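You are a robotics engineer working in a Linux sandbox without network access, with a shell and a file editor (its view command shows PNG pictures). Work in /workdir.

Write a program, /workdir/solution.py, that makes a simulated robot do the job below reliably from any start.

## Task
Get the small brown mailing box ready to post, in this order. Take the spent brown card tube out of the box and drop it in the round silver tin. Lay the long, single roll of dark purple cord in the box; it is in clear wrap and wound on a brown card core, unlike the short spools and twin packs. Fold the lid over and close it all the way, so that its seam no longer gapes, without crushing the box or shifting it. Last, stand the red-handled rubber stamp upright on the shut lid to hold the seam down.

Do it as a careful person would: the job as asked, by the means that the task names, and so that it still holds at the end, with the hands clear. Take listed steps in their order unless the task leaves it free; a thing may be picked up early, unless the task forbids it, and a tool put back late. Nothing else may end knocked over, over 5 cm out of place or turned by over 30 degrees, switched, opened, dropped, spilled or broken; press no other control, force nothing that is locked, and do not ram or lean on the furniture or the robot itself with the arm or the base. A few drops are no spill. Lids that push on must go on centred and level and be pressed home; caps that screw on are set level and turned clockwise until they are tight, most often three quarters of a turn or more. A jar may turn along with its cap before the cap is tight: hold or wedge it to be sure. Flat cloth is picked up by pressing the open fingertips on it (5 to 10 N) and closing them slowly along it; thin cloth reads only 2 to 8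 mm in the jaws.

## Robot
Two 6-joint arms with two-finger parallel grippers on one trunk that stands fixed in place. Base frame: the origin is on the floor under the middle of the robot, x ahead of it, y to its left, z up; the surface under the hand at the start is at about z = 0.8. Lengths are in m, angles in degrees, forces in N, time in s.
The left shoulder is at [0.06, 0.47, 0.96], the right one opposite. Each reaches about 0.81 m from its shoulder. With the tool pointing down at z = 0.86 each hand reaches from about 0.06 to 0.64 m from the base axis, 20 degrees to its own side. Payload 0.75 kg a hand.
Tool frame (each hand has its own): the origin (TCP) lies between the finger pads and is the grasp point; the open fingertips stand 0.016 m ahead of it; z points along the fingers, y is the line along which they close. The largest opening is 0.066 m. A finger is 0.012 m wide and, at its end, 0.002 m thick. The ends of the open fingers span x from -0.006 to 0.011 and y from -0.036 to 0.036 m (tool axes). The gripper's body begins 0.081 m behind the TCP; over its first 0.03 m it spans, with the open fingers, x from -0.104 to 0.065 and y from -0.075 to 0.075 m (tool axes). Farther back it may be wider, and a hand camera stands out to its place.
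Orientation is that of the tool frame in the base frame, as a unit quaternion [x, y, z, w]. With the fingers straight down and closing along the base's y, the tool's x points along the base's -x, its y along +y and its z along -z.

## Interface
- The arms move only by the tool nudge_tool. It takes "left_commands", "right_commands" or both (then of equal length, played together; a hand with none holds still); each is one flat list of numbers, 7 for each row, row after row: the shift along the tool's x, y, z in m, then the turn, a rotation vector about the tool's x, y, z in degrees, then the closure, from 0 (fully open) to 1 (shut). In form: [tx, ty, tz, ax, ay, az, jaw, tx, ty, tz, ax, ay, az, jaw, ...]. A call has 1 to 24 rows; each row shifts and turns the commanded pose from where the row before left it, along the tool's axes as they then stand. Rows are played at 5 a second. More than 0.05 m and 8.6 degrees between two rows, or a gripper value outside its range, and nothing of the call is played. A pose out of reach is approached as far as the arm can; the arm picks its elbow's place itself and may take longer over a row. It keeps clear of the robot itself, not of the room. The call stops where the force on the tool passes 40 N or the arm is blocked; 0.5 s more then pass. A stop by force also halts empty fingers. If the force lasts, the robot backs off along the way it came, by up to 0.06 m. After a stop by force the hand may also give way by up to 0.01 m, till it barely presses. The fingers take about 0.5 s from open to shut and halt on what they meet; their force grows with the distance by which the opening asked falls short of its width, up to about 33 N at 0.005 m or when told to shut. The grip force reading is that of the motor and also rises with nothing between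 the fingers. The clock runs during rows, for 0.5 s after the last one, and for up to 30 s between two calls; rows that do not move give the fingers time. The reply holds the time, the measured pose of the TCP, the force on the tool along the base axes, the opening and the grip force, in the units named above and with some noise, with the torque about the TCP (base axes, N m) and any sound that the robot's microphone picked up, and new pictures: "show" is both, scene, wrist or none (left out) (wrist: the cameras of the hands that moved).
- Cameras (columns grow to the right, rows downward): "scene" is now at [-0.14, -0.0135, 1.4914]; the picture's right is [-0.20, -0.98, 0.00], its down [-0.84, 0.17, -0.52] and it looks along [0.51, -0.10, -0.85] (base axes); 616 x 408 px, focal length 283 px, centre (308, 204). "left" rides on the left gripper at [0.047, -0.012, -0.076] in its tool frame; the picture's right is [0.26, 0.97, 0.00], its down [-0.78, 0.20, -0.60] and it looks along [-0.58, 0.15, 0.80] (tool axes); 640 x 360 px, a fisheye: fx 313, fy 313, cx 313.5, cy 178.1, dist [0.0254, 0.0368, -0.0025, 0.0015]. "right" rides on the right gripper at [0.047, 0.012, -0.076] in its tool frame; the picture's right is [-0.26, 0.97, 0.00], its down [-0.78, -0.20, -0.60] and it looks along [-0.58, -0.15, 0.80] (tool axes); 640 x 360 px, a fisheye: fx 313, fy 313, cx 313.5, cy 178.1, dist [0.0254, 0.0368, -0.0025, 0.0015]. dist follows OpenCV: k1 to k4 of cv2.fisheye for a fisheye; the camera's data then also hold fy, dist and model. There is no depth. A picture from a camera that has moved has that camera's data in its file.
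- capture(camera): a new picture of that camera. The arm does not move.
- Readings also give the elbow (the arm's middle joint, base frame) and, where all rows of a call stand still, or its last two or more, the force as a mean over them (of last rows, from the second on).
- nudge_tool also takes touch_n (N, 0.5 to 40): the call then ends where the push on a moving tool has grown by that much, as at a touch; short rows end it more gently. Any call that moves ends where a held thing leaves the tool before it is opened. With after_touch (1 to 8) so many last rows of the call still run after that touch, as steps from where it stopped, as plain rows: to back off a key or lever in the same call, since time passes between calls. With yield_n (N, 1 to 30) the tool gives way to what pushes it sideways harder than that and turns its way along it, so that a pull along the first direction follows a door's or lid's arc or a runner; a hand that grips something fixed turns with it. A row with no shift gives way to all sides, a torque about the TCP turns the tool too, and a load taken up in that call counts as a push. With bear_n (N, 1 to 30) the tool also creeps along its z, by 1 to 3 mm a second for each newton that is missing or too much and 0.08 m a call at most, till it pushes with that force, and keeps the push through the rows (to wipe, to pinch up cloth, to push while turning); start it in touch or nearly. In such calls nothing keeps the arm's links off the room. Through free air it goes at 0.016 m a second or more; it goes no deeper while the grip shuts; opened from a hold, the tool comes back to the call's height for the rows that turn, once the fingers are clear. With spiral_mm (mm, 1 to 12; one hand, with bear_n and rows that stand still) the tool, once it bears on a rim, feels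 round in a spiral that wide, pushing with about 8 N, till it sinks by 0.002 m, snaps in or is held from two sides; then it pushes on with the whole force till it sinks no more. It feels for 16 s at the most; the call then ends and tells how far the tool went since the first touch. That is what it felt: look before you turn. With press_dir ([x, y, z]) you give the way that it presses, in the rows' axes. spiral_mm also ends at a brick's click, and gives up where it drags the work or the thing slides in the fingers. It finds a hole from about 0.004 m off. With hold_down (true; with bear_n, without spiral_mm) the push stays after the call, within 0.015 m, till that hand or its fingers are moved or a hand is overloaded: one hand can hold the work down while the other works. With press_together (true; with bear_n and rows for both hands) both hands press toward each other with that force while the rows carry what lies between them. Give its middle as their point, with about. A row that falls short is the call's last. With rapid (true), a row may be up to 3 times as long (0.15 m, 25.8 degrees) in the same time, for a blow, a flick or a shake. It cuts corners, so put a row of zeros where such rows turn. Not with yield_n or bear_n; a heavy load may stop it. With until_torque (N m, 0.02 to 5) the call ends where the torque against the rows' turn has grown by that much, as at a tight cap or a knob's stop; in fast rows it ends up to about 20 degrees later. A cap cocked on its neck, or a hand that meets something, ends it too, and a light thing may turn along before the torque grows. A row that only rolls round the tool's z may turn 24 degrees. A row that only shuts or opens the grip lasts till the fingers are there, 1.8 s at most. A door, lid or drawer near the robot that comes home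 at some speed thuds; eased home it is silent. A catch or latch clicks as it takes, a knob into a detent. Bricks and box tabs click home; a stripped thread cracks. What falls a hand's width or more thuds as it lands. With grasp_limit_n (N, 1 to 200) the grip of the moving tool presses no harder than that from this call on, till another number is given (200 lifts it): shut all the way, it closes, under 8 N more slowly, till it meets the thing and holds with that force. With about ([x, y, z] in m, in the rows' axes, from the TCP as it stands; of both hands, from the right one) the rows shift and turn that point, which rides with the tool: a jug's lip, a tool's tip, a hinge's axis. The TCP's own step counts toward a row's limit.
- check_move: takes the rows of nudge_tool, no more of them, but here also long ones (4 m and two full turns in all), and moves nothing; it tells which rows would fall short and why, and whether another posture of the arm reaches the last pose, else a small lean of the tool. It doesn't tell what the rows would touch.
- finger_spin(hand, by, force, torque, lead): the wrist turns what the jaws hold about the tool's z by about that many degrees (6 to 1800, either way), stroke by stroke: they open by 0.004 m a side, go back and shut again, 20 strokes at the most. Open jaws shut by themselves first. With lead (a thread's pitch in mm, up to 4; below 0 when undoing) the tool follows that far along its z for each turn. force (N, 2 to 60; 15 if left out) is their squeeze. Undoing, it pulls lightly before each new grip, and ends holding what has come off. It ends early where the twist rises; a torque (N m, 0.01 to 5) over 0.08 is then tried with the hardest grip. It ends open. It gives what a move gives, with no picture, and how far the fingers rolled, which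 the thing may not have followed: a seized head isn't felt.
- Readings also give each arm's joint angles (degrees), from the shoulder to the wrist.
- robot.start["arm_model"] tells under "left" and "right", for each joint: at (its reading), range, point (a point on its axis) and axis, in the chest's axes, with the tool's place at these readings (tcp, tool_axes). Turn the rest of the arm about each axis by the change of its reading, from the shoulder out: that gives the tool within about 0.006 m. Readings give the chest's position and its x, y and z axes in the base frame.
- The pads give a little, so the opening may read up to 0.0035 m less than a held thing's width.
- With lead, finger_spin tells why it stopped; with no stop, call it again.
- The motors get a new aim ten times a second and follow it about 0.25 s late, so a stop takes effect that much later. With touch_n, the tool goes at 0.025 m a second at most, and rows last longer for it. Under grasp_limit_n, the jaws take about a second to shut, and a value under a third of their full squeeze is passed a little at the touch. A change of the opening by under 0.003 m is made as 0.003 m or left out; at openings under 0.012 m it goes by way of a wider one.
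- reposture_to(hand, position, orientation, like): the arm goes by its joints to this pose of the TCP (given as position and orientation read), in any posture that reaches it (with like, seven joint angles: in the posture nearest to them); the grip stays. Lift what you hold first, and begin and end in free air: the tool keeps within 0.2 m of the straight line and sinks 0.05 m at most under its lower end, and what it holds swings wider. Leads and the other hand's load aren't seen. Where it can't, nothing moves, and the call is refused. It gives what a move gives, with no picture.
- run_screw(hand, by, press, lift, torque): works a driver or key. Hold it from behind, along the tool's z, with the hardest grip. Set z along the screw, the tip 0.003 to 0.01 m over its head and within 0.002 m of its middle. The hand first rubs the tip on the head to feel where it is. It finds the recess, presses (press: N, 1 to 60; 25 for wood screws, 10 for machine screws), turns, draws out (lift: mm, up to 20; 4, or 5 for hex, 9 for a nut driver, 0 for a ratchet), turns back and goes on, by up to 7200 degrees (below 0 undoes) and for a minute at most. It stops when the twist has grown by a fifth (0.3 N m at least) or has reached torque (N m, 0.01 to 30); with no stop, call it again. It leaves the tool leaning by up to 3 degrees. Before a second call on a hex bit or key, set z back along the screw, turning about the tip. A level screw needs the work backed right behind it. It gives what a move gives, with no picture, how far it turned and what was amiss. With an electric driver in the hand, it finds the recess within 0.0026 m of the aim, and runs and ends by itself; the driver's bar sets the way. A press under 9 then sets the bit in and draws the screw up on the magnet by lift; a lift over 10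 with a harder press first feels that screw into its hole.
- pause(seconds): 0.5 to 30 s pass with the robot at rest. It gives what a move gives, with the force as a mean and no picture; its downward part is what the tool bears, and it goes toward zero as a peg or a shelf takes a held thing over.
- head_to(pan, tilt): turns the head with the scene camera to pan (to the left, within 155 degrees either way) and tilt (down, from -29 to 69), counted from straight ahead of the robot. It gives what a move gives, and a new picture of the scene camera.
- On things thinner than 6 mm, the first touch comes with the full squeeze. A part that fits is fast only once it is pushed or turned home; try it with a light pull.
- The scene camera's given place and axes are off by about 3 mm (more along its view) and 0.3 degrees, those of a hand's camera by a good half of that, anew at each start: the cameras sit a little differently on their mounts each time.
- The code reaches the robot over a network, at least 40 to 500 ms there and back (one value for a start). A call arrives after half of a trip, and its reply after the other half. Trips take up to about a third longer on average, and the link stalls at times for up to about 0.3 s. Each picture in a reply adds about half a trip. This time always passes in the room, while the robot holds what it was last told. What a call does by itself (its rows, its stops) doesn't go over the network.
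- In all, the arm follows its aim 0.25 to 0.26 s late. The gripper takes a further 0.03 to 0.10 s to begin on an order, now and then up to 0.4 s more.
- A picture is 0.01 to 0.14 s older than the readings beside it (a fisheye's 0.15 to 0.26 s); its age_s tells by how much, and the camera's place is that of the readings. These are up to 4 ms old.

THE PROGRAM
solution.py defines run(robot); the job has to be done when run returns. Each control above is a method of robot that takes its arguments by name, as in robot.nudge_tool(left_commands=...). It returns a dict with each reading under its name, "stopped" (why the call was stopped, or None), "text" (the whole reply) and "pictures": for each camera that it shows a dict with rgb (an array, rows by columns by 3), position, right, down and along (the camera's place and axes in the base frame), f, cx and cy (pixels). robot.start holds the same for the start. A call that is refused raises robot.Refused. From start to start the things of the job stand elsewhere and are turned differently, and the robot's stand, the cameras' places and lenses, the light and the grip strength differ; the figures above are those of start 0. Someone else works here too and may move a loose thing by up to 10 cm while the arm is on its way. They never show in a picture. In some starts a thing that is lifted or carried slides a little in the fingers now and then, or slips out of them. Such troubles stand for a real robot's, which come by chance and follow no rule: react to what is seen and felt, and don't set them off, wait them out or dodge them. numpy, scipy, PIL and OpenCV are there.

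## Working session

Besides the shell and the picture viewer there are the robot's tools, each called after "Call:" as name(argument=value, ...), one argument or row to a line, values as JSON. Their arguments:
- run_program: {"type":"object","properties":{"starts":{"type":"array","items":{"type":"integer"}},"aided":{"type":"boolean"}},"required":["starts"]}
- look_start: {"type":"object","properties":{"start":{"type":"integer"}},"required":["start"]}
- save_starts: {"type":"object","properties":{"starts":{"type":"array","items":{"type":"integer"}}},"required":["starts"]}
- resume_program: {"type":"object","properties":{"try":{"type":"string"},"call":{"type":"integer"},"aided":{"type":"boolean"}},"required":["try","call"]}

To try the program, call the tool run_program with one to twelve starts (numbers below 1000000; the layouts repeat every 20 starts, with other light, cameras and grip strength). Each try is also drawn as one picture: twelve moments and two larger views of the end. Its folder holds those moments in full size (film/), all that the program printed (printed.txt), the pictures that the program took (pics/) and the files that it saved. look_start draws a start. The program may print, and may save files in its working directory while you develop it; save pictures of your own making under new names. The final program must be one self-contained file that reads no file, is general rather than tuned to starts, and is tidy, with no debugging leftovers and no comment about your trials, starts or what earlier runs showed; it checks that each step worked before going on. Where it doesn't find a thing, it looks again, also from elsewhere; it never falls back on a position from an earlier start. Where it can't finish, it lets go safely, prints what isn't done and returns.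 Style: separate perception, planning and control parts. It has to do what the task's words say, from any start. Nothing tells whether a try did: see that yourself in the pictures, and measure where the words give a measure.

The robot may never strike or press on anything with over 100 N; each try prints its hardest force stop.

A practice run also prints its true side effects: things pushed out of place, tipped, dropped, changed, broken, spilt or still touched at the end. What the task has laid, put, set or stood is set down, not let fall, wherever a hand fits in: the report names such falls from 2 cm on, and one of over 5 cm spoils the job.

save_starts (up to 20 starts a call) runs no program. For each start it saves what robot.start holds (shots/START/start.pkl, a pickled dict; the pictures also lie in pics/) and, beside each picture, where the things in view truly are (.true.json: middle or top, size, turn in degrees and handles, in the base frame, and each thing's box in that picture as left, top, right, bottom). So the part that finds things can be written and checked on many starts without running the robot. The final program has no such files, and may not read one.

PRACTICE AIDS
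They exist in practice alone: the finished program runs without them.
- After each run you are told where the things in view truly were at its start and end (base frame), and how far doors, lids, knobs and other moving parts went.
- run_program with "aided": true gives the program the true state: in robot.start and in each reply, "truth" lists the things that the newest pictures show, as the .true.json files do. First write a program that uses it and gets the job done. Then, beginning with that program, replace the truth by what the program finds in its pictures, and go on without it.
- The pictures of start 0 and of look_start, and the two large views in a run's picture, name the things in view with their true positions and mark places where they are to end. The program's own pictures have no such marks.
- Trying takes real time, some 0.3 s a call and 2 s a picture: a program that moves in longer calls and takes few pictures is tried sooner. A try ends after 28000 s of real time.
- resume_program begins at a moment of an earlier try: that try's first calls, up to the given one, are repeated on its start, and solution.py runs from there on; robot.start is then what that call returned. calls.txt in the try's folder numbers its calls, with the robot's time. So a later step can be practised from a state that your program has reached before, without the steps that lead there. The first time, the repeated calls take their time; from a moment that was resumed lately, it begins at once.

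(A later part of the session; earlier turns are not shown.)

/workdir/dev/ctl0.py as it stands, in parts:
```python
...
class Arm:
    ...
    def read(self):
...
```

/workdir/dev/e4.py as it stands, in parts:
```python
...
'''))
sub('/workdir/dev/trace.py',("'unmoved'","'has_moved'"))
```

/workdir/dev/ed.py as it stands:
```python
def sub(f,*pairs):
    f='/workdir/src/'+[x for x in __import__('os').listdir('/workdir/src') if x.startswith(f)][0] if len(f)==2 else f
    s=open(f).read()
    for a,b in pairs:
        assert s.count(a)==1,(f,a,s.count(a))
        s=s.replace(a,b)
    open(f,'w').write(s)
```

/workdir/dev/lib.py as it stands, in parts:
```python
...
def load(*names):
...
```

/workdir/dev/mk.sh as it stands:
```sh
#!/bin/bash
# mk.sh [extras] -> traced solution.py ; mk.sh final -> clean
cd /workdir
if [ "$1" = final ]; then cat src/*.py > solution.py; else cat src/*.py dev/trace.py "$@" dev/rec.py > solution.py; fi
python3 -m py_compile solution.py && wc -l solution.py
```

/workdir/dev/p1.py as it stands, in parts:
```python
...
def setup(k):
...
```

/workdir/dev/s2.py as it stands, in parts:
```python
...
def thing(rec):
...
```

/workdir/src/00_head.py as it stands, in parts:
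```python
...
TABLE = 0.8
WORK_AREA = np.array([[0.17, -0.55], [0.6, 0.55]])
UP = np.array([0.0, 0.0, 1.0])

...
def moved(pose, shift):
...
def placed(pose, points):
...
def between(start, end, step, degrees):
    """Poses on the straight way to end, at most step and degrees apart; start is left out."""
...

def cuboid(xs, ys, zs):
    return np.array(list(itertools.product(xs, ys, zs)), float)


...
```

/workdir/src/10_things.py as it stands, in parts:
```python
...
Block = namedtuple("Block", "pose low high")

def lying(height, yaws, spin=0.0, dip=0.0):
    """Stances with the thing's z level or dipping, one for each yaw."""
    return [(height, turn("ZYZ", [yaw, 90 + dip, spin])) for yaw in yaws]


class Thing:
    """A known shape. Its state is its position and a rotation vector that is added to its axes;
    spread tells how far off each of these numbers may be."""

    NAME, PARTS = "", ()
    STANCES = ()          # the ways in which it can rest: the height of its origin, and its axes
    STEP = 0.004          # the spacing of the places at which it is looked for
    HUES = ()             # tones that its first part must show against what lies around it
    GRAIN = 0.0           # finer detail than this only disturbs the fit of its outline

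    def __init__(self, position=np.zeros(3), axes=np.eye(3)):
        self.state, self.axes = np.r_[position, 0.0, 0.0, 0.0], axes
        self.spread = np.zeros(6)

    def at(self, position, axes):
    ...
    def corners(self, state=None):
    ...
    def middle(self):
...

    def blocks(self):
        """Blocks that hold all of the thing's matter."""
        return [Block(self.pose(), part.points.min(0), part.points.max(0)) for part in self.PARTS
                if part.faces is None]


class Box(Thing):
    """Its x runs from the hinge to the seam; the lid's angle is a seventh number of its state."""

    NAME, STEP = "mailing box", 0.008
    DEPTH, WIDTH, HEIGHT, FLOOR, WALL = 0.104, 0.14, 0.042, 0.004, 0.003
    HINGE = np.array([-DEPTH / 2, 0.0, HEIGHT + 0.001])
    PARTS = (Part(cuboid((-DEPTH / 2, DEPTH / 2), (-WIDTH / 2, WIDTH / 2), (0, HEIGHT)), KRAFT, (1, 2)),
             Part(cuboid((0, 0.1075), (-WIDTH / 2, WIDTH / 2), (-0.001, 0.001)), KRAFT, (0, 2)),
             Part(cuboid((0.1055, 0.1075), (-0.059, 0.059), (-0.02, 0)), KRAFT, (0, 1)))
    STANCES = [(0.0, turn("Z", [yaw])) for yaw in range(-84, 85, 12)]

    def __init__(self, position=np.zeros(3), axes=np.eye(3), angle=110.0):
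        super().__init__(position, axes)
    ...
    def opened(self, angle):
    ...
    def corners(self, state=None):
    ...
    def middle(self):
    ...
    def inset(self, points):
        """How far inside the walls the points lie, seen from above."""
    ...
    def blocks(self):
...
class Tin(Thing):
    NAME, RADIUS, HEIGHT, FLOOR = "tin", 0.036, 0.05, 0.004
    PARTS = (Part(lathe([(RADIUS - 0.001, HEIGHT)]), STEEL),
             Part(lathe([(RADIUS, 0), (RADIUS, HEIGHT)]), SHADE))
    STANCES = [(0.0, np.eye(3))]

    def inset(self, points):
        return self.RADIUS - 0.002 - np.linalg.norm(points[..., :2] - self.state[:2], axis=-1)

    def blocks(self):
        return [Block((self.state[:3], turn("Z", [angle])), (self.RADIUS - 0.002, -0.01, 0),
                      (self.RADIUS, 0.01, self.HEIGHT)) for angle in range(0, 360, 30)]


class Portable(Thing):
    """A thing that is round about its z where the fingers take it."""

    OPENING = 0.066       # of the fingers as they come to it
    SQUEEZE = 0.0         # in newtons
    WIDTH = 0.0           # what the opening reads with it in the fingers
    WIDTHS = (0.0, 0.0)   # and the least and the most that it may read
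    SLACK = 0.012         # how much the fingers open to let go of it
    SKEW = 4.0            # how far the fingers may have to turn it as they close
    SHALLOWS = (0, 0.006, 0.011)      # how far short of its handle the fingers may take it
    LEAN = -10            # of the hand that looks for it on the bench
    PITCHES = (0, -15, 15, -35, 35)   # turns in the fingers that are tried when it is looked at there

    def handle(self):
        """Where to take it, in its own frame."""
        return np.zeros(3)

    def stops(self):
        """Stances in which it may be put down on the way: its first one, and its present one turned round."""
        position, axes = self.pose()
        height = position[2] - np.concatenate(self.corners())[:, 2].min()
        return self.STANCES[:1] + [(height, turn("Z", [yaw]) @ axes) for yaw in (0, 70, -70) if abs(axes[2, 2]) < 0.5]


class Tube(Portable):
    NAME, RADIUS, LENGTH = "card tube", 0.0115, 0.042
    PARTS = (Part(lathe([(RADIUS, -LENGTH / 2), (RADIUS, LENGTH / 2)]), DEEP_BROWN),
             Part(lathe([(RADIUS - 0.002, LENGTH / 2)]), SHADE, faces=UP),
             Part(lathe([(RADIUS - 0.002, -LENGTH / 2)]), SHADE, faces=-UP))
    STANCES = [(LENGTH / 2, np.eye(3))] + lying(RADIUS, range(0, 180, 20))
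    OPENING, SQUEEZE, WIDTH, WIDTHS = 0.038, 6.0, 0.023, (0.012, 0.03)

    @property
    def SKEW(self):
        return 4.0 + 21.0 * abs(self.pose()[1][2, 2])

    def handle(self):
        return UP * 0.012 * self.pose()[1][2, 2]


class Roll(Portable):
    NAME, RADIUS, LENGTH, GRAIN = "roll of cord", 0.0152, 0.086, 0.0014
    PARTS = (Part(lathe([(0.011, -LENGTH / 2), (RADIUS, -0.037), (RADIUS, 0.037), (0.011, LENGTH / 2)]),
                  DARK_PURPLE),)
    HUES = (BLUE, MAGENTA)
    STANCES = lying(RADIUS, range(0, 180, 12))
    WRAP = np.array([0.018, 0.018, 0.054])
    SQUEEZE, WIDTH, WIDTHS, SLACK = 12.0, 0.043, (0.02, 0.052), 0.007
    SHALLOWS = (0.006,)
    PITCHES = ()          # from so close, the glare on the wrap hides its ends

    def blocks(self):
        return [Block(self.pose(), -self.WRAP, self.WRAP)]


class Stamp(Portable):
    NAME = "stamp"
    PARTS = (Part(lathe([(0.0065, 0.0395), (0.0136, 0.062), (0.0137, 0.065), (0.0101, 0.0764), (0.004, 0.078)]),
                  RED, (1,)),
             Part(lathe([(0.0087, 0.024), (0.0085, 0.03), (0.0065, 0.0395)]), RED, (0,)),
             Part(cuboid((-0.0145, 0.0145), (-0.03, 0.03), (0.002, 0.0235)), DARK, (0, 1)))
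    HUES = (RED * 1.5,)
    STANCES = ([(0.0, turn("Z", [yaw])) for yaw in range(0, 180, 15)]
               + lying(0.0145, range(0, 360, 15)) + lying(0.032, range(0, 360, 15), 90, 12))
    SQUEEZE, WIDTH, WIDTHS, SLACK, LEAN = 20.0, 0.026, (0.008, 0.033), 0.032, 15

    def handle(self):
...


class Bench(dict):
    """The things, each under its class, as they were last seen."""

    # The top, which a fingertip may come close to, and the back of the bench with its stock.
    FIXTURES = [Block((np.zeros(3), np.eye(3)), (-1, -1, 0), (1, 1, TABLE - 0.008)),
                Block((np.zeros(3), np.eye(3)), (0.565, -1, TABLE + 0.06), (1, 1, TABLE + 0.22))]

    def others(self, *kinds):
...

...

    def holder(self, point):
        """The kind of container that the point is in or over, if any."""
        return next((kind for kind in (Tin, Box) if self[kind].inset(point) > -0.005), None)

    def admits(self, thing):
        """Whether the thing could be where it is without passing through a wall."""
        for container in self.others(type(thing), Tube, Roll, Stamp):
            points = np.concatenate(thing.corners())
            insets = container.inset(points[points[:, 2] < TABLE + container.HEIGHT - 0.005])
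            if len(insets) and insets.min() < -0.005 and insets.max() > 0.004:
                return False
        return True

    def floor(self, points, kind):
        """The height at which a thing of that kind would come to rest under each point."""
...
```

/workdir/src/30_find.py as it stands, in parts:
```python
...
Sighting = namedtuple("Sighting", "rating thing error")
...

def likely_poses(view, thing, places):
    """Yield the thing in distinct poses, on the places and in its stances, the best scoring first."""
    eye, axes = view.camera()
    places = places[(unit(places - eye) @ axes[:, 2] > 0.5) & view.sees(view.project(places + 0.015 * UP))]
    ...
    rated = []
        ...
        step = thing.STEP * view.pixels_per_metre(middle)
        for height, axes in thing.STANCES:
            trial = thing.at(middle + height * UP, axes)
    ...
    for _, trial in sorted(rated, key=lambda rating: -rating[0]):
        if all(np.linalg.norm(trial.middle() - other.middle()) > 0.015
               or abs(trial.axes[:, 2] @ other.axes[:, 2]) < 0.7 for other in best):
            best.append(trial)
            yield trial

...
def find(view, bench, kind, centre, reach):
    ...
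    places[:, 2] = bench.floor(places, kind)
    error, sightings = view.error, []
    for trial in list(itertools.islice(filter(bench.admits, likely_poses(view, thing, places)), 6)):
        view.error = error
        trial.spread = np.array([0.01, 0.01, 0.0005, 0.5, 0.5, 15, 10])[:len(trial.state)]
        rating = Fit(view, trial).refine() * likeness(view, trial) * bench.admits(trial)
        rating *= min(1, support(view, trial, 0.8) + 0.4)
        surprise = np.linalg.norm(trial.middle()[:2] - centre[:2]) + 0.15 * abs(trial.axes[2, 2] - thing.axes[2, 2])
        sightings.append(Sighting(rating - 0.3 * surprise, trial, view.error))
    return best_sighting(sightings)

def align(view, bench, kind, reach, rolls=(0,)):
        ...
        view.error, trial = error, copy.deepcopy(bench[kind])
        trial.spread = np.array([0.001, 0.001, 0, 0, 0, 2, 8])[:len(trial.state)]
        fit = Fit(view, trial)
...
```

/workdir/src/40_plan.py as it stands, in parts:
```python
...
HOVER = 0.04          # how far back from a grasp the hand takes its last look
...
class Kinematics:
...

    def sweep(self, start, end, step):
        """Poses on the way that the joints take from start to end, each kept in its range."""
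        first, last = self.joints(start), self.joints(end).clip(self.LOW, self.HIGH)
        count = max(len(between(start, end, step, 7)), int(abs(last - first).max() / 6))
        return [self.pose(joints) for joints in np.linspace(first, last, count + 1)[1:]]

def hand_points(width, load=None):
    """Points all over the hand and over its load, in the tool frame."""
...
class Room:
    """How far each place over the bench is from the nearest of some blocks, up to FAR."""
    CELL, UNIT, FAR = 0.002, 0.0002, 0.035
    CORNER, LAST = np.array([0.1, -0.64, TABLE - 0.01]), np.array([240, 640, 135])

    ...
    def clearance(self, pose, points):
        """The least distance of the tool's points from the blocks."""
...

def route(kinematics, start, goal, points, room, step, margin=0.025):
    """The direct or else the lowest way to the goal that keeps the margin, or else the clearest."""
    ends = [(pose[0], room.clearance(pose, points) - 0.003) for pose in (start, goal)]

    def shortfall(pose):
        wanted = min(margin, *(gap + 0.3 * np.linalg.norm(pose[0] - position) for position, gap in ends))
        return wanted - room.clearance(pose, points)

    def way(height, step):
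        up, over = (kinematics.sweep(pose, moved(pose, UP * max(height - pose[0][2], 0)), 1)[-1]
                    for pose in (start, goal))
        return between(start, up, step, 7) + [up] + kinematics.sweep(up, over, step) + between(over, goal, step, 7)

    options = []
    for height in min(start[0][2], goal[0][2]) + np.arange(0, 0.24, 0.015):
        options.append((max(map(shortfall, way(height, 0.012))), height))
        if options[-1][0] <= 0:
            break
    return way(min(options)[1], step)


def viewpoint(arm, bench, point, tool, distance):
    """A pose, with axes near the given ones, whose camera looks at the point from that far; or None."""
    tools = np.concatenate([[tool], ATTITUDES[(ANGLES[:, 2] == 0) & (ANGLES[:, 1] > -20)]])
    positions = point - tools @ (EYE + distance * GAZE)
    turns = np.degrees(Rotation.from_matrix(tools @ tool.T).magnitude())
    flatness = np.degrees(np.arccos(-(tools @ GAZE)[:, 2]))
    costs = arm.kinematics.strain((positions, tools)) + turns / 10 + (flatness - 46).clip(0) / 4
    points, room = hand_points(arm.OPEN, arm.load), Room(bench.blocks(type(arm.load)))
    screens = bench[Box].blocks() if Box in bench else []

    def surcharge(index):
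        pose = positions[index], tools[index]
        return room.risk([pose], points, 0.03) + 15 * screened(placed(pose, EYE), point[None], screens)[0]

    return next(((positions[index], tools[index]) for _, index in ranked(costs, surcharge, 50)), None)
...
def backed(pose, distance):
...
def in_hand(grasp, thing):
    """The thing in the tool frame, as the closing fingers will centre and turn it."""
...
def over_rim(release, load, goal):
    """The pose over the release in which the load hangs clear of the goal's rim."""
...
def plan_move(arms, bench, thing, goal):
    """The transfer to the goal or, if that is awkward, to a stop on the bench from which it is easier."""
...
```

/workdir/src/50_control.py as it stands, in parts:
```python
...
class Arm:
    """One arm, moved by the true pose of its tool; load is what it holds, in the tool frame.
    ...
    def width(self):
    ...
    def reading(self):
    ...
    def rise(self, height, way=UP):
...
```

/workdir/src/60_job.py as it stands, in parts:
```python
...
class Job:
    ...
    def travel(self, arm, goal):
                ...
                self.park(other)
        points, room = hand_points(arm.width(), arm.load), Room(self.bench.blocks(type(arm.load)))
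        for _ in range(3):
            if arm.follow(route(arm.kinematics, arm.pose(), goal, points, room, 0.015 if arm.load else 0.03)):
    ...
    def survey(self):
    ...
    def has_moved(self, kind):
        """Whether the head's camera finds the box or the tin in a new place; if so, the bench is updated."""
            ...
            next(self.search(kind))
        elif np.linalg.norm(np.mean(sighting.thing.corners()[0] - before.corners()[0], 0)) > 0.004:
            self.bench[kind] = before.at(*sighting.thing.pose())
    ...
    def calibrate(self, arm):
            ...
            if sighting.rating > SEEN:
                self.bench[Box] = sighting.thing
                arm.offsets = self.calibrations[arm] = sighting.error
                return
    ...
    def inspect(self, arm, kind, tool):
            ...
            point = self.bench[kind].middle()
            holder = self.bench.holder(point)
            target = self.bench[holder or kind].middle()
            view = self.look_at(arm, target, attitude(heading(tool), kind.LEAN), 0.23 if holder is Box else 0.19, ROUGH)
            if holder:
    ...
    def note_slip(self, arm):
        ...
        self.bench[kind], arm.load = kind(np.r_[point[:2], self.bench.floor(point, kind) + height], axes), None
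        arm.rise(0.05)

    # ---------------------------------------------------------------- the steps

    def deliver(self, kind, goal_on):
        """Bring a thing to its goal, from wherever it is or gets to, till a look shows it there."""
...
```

```bash
cd /workdir; cp -r src src_017; cat > /tmp/e.py <<'E'
import sys; sys.path.insert(0,'/workdir/dev')
from ed import sub
sub('00',('''def cuboid(xs''','''def thinned(poses, step, degrees):
    """As few of the closely spaced poses as keeps them at most step and degrees apart; the first is left out."""
    kept = poses[:1]
    for pose, following in zip(poses[1:], poses[2:]):
        if len(between(kept[-1], following, step, degrees)) > 1:
            kept.append(pose)
    return kept[1:] + poses[-1:]


def cuboid(xs'''))
sub('10',
('''    STEP = 0.004          # the''','''    PERCHES = ()          # and those in which it rests on the rim of the box
    STEP = 0.004          # the'''),
('''    OPENING = 0.066       # of''','''    SPINE, RADIUS = (), 0.0           # the middles and the radius of balls that fill it
    OPENING = 0.066       # of'''),
('''    STANCES = [(LENGTH / 2, np.eye(3))] + lying(RADIUS, range(0, 180, 20))
''','''    STANCES = [(LENGTH / 2, np.eye(3))] + lying(RADIUS, range(0, 180, 20))
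    SPINE = np.outer([-0.0095, 0, 0.0095], UP)
'''),
('''    WRAP = np.array''','''    PERCHES = (lying(RADIUS + Box.HEIGHT - Box.FLOOR / 2, range(0, 180, 12))
               + lying(0.033, range(0, 360, 12), dip=-23) + lying(0.043, range(0, 360, 12), dip=-36))
    SPINE = np.outer(np.linspace(-0.038, 0.038, 17), UP)
    WRAP = np.array'''),
('''    NAME = "stamp"
''','''    NAME, RADIUS = "stamp", 0.012
'''),
('''    SQUEEZE, WIDTH, WIDTHS, SLACK, LEAN = 20.0''','''    SPINE = np.r_[cuboid([0], (-0.018, 0.018), [0.012]), np.outer(np.arange(0.012, 0.07, 0.009), UP)]
    SQUEEZE, WIDTH, WIDTHS, SLACK, LEAN = 20.0'''),
('''    # The top, which a fingertip may come close to, and the back of the bench with its stock.
    FIXTURES = [Block((np.zeros(3), np.eye(3)), (-1, -1, 0), (1, 1, TABLE - 0.008)),
                Block((np.zeros(3), np.eye(3)), (0.565, -1, TABLE + 0.06), (1, 1, TABLE + 0.22))]
''','''    # The top, which a fingertip may come close to, and the raised stock at the back of the bench.
    FIXTURES = [ledge(0, -1, -0.008), ledge(0.57, 0.06, 0.155), ledge(0.61, 0.06, 0.22)]
    # What a hand that is on its way keeps clear of besides: the top itself and the loose stock on it.
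    STOCK = [ledge(0, -1, 0.003), ledge(STOCK_LINE, 0, 0.04)]
'''),
('''def lying(height''','''def ledge(front, low, high):
    """A block along all of the bench, from that x on and between two heights over its top."""
    return Block((TABLE * UP, np.eye(3)), (front, -1, low), (1, 1, high))


def lying(height'''),
('''    def holder(self, point):
        """The kind of container that the point is in or over, if any."""
        return next((kind for kind in (Tin, Box) if self[kind].inset(point) > -0.005), None)
''','''    def holder(self, point):
        """The kind of container that the point is in or close to, if any."""
        kind = max((Tin, Box), key=lambda kind: self[kind].inset(point))
        return kind if self[kind].inset(point) > -0.04 else None
'''),
('''        """Whether the thing could be where it is without passing through a wall."""
        for container in self.others(type(thing), Tube, Roll, Stamp):
            points = np.concatenate(thing.corners())
            insets = container.inset(points[points[:, 2] < TABLE + container.HEIGHT - 0.005])
            if len(insets) and insets.min() < -0.005 and insets.max() > 0.004:
                return False
        return True
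''','''        """Whether the thing could rest where it is: borne on both sides of its middle, and in no wall."""
        if not isinstance(thing, Portable):
            return True
        balls = placed(thing.pose(), thing.SPINE)
        gaps = np.full(len(balls), np.inf)
        for container in self.others(Tube, Roll, Stamp):
            aside, above = abs(container.inset(balls) + 0.0015), balls[:, 2] - TABLE - container.HEIGHT
            gaps = np.minimum(gaps, np.hypot(aside, above.clip(0)))
        borne = np.minimum(gaps, balls[:, 2] - self.floor(balls, type(thing))) < thing.RADIUS + 0.008
        reach = (balls - balls.mean(0))[borne, :2] @ thing.pose()[1][:2, 2]
        return gaps.min() > thing.RADIUS - 0.003 - 0.003 * thing.perched() and (reach < 0.003).any() and (reach > -0.003).any()
'''),
('''    def stops(self):''','''    def perched(self):
        """Whether it is too high for any of its stances on the bench or in the box."""
        return bool(self.PERCHES) and self.state[2] > TABLE + self.STANCES[0][0] + 0.01

    def stops(self):'''),
)
sub('00',('''WORK_AREA = np.array([[0.17, -0.55], [0.6, 0.55]])
''','''WORK_AREA = np.array([[0.17, -0.55], [0.58, 0.55]])
STOCK_LINE = 0.515    # beyond this x, the bench is heaped with other spools and packs
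'''))
sub('30',
('''def likely_poses(view, thing, places):
    """Yield the thing in distinct poses, on the places and in its stances, the best scoring first."""
''','''def likely_poses(view, bench, thing, places, stances):
    """Yield the thing in distinct poses, on the places and in the stances, the best scoring first."""
'''),
('for height, axes in thing.STANCES:','for height, axes in stances:'),
('''        if all(np.linalg.norm(trial.middle() - other.middle()) > 0.015
               or abs(trial.axes[:, 2] @ other.axes[:, 2]) < 0.7 for other in best):
''','''        if bench.admits(trial) and all(np.linalg.norm(trial.middle() - other.middle()) > 0.015
                                       or abs(trial.axes[:, 2] @ other.axes[:, 2]) < 0.7 for other in best):
'''),
('''    for trial in list(itertools.islice(filter(bench.admits, likely_poses(view, thing, places)), 6)):
        view.error = error
        trial.spread = np.array([0.01, 0.01, 0.0005, 0.5, 0.5, 15, 10])[:len(trial.state)]
''','''    for trial in trials:
        view.error = error
'''),
('''    error, sightings = view.error, []
    for trial in trials''','''    trials = list(itertools.islice(likely_poses(view, bench, thing, places, kind.STANCES), 6))
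    for trial in trials:
        trial.spread = np.array([0.01, 0.01, 0.0005, 0.5, 0.5, 15, 10])[:len(trial.state)]
    if kind.PERCHES and Box in bench:
        near = places[bench[Box].inset(places) > -0.035]
        for trial in itertools.islice(likely_poses(view, bench, thing, near, kind.PERCHES), 4):
            trial.spread = np.array([0.01, 0.01, 0.002, 4, 4, 15])
            trials.append(trial)
    error, sightings = view.error, []
    for trial in trials'''),
('''        sightings.append(Sighting(rating - 0.3 * surprise, trial, view.error))
''','''        rating -= 0.3 * surprise + 4 * max(0, trial.middle()[0] - STOCK_LINE)
        sightings.append(Sighting(rating, trial, view.error))
'''),
('0.001, 0.001, 0, 0, 0, 2, 8','0.001, 0.001, 0, 0, 0, 1, 8'),
)
s=open('/workdir/src/40_plan.py').read()
old=s[s.index('def route('):s.index('def viewpoint(')]
sub('40',(old,'''def route(kinematics, start, goal, points, room, step, margin=0.025):
    """The way to the goal that rises no more than it takes to keep the margin, as far as that can be kept."""
    ends = [(pose[0], room.clearance(pose, points) - 0.003) for pose in (start, goal)]

    def shortfall(pose):
        wanted = min(margin, *(gap + 0.3 * np.linalg.norm(pose[0] - position) for position, gap in ends))
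        return max(0, wanted - room.clearance(pose, points))

    way = [start] + kinematics.sweep(start, goal, 0.006)
    if any(map(shortfall, way)):
        lifts = np.arange(0, 0.24, 0.006)
        columns = [kinematics.lifted(pose, lifts) for pose in way]
        costs = np.array([[shortfall(pose) for pose in column] for column in columns]) * 5000 + 25 * lifts + 1
        way = [columns[station][level] for station, level in cheapest_profile(costs)]
    return thinned(way + [goal], step, 7)


def cheapest_profile(costs):
    """The cells (station, level) of the cheapest walk through all stations that begins and ends on level 0."""
    levels = np.arange(costs.shape[1])
    totals, entries = np.where(levels == 0, 0.0, np.inf), []
    for column in costs:
        sums = np.cumsum(column)
        options = totals[:, None] + abs(sums - sums[:, None]) + column[np.minimum.outer(levels, levels)]
        totals = options.min(0)
        entries.append(options.argmin(0))
    cells, level = [], 0
    for station in reversed(range(len(costs))):
        entry = entries[station][level]
        cells += [(station, passed) for passed in np.linspace(level, entry, abs(entry - level) + 1, dtype=int)]
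        level = entry
    return cells[::-1]


'''),
('''        count = max(len(between(start, end, step, 7)), int(abs(last - first).max() / 6))
''','''        count = max(len(between(start, end, step, 500 * step)), int(abs(last - first).max() / (500 * step)))
'''),
('''    def sweep(self''','''    def lifted(self, pose, heights):
        """The pose raised by each of the heights, as far as the joints' ranges allow."""
        joints = self.joints((pose[0] + np.outer(heights, UP), np.array([pose[1]] * len(heights))))
        return [self.pose(row) for row in joints.clip(np.minimum(self.LOW, joints[0]), np.maximum(self.HIGH, joints[0]))]

    def sweep(self'''),
('np.array([240, 640, 135])','np.array([270, 640, 135])'),
)
sub('60',
('Room(self.bench.blocks(type(arm.load)))\n        for _ in range(3)','Room(self.bench.blocks(type(arm.load)) + Bench.STOCK)\n        for _ in range(3)'),
('''np.linalg.norm(np.mean(sighting.thing.corners()[0] - before.corners()[0], 0)) > 0.004''','''np.linalg.norm(sighting.thing.corners()[0] - before.corners()[0], axis=1).max() > 0.004'''),
('''                self.bench[Box] = sighting.thing
                arm.offsets''','''                self.bench[Box] = self.bench[Box].opened(sighting.thing.angle)
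                arm.offsets'''),
('''            holder = self.bench.holder(point)
            target = self.bench[holder or kind].middle()
''','''            holder = self.bench.holder(point)
            target = (point + self.bench[holder or kind].middle()) / 2
'''),
('''        arm.rise(0.05)

    # ---''','''        arm.rise(0.05)
        for container in (Box, Tin):
            self.has_moved(container)

    # ---'''),
)
E
python3 /tmp/e.py; bash dev/mk.sh; cat dev/p1.py; cat dev/q12.py | head -40
```

```text
1599 solution.py
from v import *
from types import SimpleNamespace as NS
def ang(x): return '<%d,%d,%d>'%tuple(np.round(Rotation.from_matrix(x@np.diag([-1.,1,-1])).as_euler('ZYX',degrees=True)*[1,-1,1]))
def show(p): return '%.1f %s %s -> %s%s'%(p.cost,p.arm.side[0],ang(p.grasp[1]),ang(p.release[1]),'' if p.goal.landmark else ' STOP%s'%p.goal.spot[:2].round(2)) if p.arm else 'NONE'
def setup(k):
    st=pickle.load(open(f'/workdir/shots/{k}/start.pkl','rb')); import json; T={}
    for c in ('left','right','scene'):
        d=json.load(open(f'/workdir/shots/{k}/pics/000_{c}.true.json')); T=truths({'truth':d if isinstance(d,list) else d['things']},T)
    return [Arm(NS(start=st),s) for s in ('left','right')],benchof(T)
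if __name__=='__main__':
  for k in range(20):
    arms,B=setup(k)
    if len(B)<5: print(k,'missing'); continue
    t0=time.time(); o=[show(plan_move(arms,B,B[Tube],in_tin(B)))]; del B[Tube]; o.append(show(plan_move(arms,B,B[Roll],in_box(B)))); del B[Roll]
    a,s=plan_fold(arms,B); o.append(a.side[0]+ang(s[0][1])); B[Box]=B[Box].opened(0); o.append(show(plan_move(arms,B,B[Stamp],on_lid(B))))
    print(k,'%.2f'%B[Box].state[1],' | '.join(o),'%.0fs'%(time.time()-t0))
from p1 import *
for k in (0,1,2,3,5,8,15):
  arms,B=setup(k); o=[]
  for a in arms:
    for K,d,lean in ((Tin,.19,-10),(Roll,.19,-10),(Box,.28,20)):
      if (a.side=='left')!=(B[K].state[1]>0) and K is not Box: continue
      p=B[K].middle()+.015*UP; t=attitude(bearing(p-a.kinematics.shoulder) if K is Tin else 0 if K is Roll else -90*np.sign(a.home[0][1]),lean)
      v=viewpoint(a,B,p,t,d); o.append('%s %s %s>%s e%d'%(a.side[0],K.__name__,ang(t),ang(v[1]),a.kinematics.joints(v)[2]))
  del B[Tube]; print(k,*o,show(plan_move(arms,B,B[Roll],in_box(B))),sep=' | ')
```

```bash
cd /workdir; cat > /tmp/e.py <<'E'
import sys; sys.path.insert(0,'/workdir/dev')
from ed import sub
sub('10',
('''    STEP = 0.004          # the''','''    SPREAD = (0.01, 0.01, 0.0005, 0.5, 0.5, 15)     # of its state, once it is roughly found
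    STEP = 0.004          # the'''),
('''    NAME, STEP = "mailing box", 0.008
''','''    NAME, STEP, SPREAD = "mailing box", 0.008, Thing.SPREAD + (10,)
'''),
('''    STANCES = [(0.0, np.eye(3))]
''','''    STANCES, SPREAD = [(0.0, np.eye(3))], (0.01, 0.01, 0.0005, 0, 0, 0)
'''))
sub('30',
('''    for trial in trials:
        trial.spread = np.array([0.01, 0.01, 0.0005, 0.5, 0.5, 15, 10])[:len(trial.state)]
    if kind.PERCHES and Box in bench:
        near = places[bench[Box].inset(places) > -0.035]
        for trial in itertools.islice(likely_poses(view, bench, thing, near, kind.PERCHES), 4):
            trial.spread = np.array([0.01, 0.01, 0.002, 4, 4, 15])
            trials.append(trial)
''','''    if Box in bench:
        places = places[bench[Box].inset(places) > -0.035]
        trials += itertools.islice(likely_poses(view, bench, thing, places, kind.PERCHES), 4)
'''),
('''        view.error = error
        rating = Fit''','''        view.error, trial.spread = error, kind.SPREAD + trial.perched() * np.array([0, 0, 0.002, 4, 4, 0, 0])[:len(trial.state)]
        rating = Fit'''))
s=open('/workdir/src/10_things.py').read()
old=s[s.index('    def perched(self)'):s.index('    def stops(self)')]
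sub('10',(old,''),('''    def blocks(self):
        """Blocks that hold''',old+'''    def blocks(self):
        """Blocks that hold'''))
E
python3 /tmp/e.py; bash dev/mk.sh; cd dev; cat > s3.py <<'E'
from p1 import *
for k in (0,5,15,3):
  arms,B=setup(k)
  for K,g in ((Tube,in_tin),(Roll,in_box),(Stamp,on_lid)):
    if K is Stamp: B[Box]=B[Box].opened(0)
    p=plan_move(arms,B,B[K],g(B)); load=in_hand(p.grasp,B[K]); t0=time.time()
    pts=hand_points(K.WIDTH,load); room=Room(B.blocks(K)+Bench.STOCK)
    w=route(p.arm.kinematics,moved(p.grasp,.025*UP),over_rim(p.release,load,p.goal),pts,room,.015)
    print(k,K.__name__,'%.1fs'%(time.time()-t0),len(w),'bottom',[int(1e3*(placed(q,np.concatenate(load.corners()))[:,2].min()-.8)) for q in w],'gap',[int(1e3*room.clearance(q,pts)) for q in w])
    t0=time.time(); pts=hand_points(.066); room=Room(B.blocks()+Bench.STOCK)
    w=route(p.arm.kinematics,p.arm.home,backed(p.grasp,HOVER),pts,room,.03); print('    empty %.1fs'%(time.time()-t0),len(w),[int(1e3*room.clearance(q,pts)) for q in w])
    del B[K]
E
python3 s3.py
```

```text
1596 solution.py
0 Tube 0.2s 25 bottom [31, 33, 46, 59, 67, 70, 72, 68, 70, 66, 55, 52, 54, 56, 58, 60, 62, 64, 66, 73, 75, 77, 79, 74, 76] gap [16, 21, 21, 24, 28, 28, 29, 26, 29, 31, 29, 35, 35, 35, 35, 35, 35, 35, 28, 27, 26, 27, 28, 27, 33]
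    empty 0.1s 21 [35, 35, 35, 35, 35, 35, 35, 35, 35, 35, 35, 35, 35, 35, 35, 35, 35, 35, 35, 35, 20]
0 Roll 0.2s 18 bottom [36, 48, 54, 61, 62, 63, 64, 71, 73, 69, 72, 75, 72, 76, 75, 74, 73, 68] gap [24, 25, 25, 29, 27, 29, 30, 29, 29, 26, 27, 29, 26, 29, 27, 26, 26, 23]
    empty 0.1s 16 [35, 35, 35, 35, 35, 35, 35, 35, 35, 35, 35, 35, 35, 34, 20, 15]
0 Stamp 0.2s 21 bottom [29, 33, 37, 40, 44, 47, 50, 63, 71, 73, 69, 72, 74, 69, 71, 72, 73, 74, 69, 69, 70] gap [27, 31, 35, 35, 35, 35, 27, 29, 32, 30, 26, 27, 29, 26, 27, 27, 29, 29, 26, 26, 26]
    empty 0.2s 12 [35, 35, 35, 35, 35, 35, 35, 35, 35, 35, 21, 16]
5 Tube 0.2s 18 bottom [29, 36, 44, 57, 70, 72, 69, 71, 74, 77, 80, 77, 75, 78, 76, 81, 73, 76] gap [12, 16, 20, 23, 30, 30, 28, 29, 30, 29, 29, 26, 28, 29, 26, 30, 27, 34]
    empty 0.1s 18 [35, 35, 35, 35, 35, 35, 35, 35, 35, 35, 35, 35, 35, 35, 35, 35, 25, 13]
5 Roll 0.2s 17 bottom [31, 43, 55, 56, 57, 58, 66, 68, 70, 73, 76, 74, 77, 76, 75, 68, 68] gap [22, 24, 25, 25, 26, 28, 28, 26, 28, 29, 30, 28, 30, 26, 26, 23, 22]
    empty 0.1s 13 [35, 35, 35, 35, 35, 35, 35, 35, 35, 35, 35, 28, 16]
5 Stamp 0.3s 27 bottom [28, 30, 32, 40, 52, 65, 72, 74, 76, 78, 80, 76, 78, 80, 76, 77, 79, 75, 71, 72, 74, 69, 71, 72, 73, 74, 70] gap [25, 27, 29, 27, 27, 28, 26, 26, 28, 30, 30, 26, 28, 29, 25, 28, 30, 30, 27, 29, 30, 26, 27, 27, 29, 29, 26]
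    empty 0.5s 29 [35, 35, 35, 35, 35, 35, 35, 35, 35, 35, 35, 35, 35, 35, 35, 35, 35, 35, 35, 35, 35, 35, 35, 35, 35, 35, 25, 18, 16]
15 Tube 0.2s 28 bottom [39, 51, 65, 68, 71, 80, 94, 107, 119, 132, 144, 158, 167, 170, 167, 158, 148, 137, 125, 115, 103, 92, 81, 78, 81, 77, 73, 76] gap [14, 18, 27, 32, 29, 26, 27, 25, 27, 26, 27, 26, 27, 27, 25, 27, 29, 30, 27, 29, 27, 26, 29, 32, 30, 26, 27, 33]
    empty 0.1s 23 [35, 35, 35, 35, 35, 35, 35, 35, 35, 35, 35, 35, 35, 35, 35, 35, 35, 35, 35, 35, 35, 24, 18]
15 Roll 0.2s 17 bottom [36, 48, 55, 56, 57, 59, 67, 69, 71, 74, 71, 74, 78, 76, 75, 68, 68] gap [24, 25, 25, 25, 26, 26, 27, 26, 28, 29, 26, 28, 30, 26, 26, 24, 22]
    empty 0.1s 15 [35, 35, 35, 35, 35, 35, 35, 35, 35, 35, 35, 35, 34, 17, 18]
15 Stamp 0.3s 27 bottom [29, 32, 34, 37, 39, 41, 43, 45, 47, 49, 51, 52, 54, 55, 57, 58, 59, 67, 74, 69, 70, 71, 72, 73, 74, 69, 70] gap [27, 29, 31, 35, 35, 35, 35, 35, 35, 35, 35, 35, 35, 35, 35, 35, 32, 28, 30, 26, 26, 27, 27, 29, 29, 26, 26]
    empty 0.1s 11 [35, 35, 35, 35, 35, 35, 35, 35, 35, 35, 16]
3 Tube 0.3s 27 bottom [31, 33, 46, 59, 67, 69, 71, 67, 69, 65, 55, 51, 53, 55, 56, 58, 60, 62, 64, 65, 67, 75, 76, 78, 79, 74, 76] gap [16, 21, 19, 24, 28, 28, 29, 26, 28, 30, 26, 35, 35, 35, 35, 35, 35, 35, 35, 34, 28, 28, 27, 28, 28, 26, 33]
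    empty 0.1s 21 [35, 35, 35, 35, 35, 35, 35, 35, 35, 35, 35, 35, 35, 35, 35, 35, 35, 35, 35, 35, 20]
3 Roll 0.2s 18 bottom [36, 48, 54, 61, 62, 63, 64, 71, 73, 69, 72, 75, 72, 76, 75, 74, 73, 68] gap [24, 25, 25, 29, 27, 29, 30, 29, 29, 26, 27, 29, 26, 29, 27, 26, 26, 23]
    empty 0.1s 16 [35, 35, 35, 35, 35, 35, 35, 35, 35, 35, 35, 35, 35, 34, 20, 15]
3 Stamp 0.3s 27 bottom [30, 34, 38, 41, 44, 47, 50, 52, 55, 57, 59, 61, 63, 64, 66, 67, 74, 69, 69, 70, 70, 71, 71, 70, 70, 70, 70] gap [27, 31, 35, 35, 33, 30, 31, 33, 35, 35, 35, 35, 35, 35, 35, 28, 30, 26, 26, 26, 26, 27, 27, 26, 26, 26, 26]
    empty 0.0s 9 [35, 35, 35, 35, 35, 35, 35, 23, 15]
```

```bash
cd /workdir; cat > dev/drop.py <<'E'


# practice only: let go in mid carry, to rehearse the recovery
DROPS = {Tube: 1, Roll: 1, Stamp: 1}
def _drops():
    travel, play, state = Job.travel, Arm.play, {}
    def t(self, arm, goal):
        rng = state.setdefault('rng', np.random.default_rng(int(abs(self.robot.start['left_position'][0] * 1e4 + self.robot.start['right_joint angles'][0] * 77))))
        kind = type(arm.load)
        state['armed'] = bool(arm.load) and DROPS[kind] > 0
        try: return travel(self, arm, goal)
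        finally: state['armed'] = False
    def p(self, rows, **o):
        if not (state.get('armed') and self.load and len(rows) > 6): return play(self, rows, **o)
        state['armed'] = False; DROPS[type(self.load)] -= 1
        k = int(state['rng'].integers(3, len(rows) + 1)); rows = (list(rows) + [np.zeros(6)] * 2)[:k + 2][:24]; k = len(rows) - 2
        jaw = float(1 - min(self.width() + 0.014, 0.066) / 0.066)
        cmd = np.ravel([[*row, 1.0 if i < k - 1 else jaw] for i, row in enumerate(rows)]).astype(float).tolist()
        self.reply = self.robot.nudge_tool(**{self.side + '_commands': cmd}, show='none')
        print(' %3d DROP %s row %d at %s' % (len(REC.log) - 1, self.load.NAME, k, self.pose()[0].round(3)))
        self.aim = self.kinematics.joints(self.reading()); self.jaw = jaw
        raise Slipped
    Job.travel, Arm.play = t, p
    def do(self):
        self.survey()
        for name, step in list(self.steps):
            try: step(); self.steps = [s for s in self.steps if s[0] != name]
            except Unfinished as e:
                print('Stopped:', e)
                if 'lid' in name: raise
    Job.do = do
_drops()
E
sed -i 's/< 230/< 330/' dev/rec.py; bash dev/mk.sh dev/drop.py
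```

```text
1628 solution.py
```

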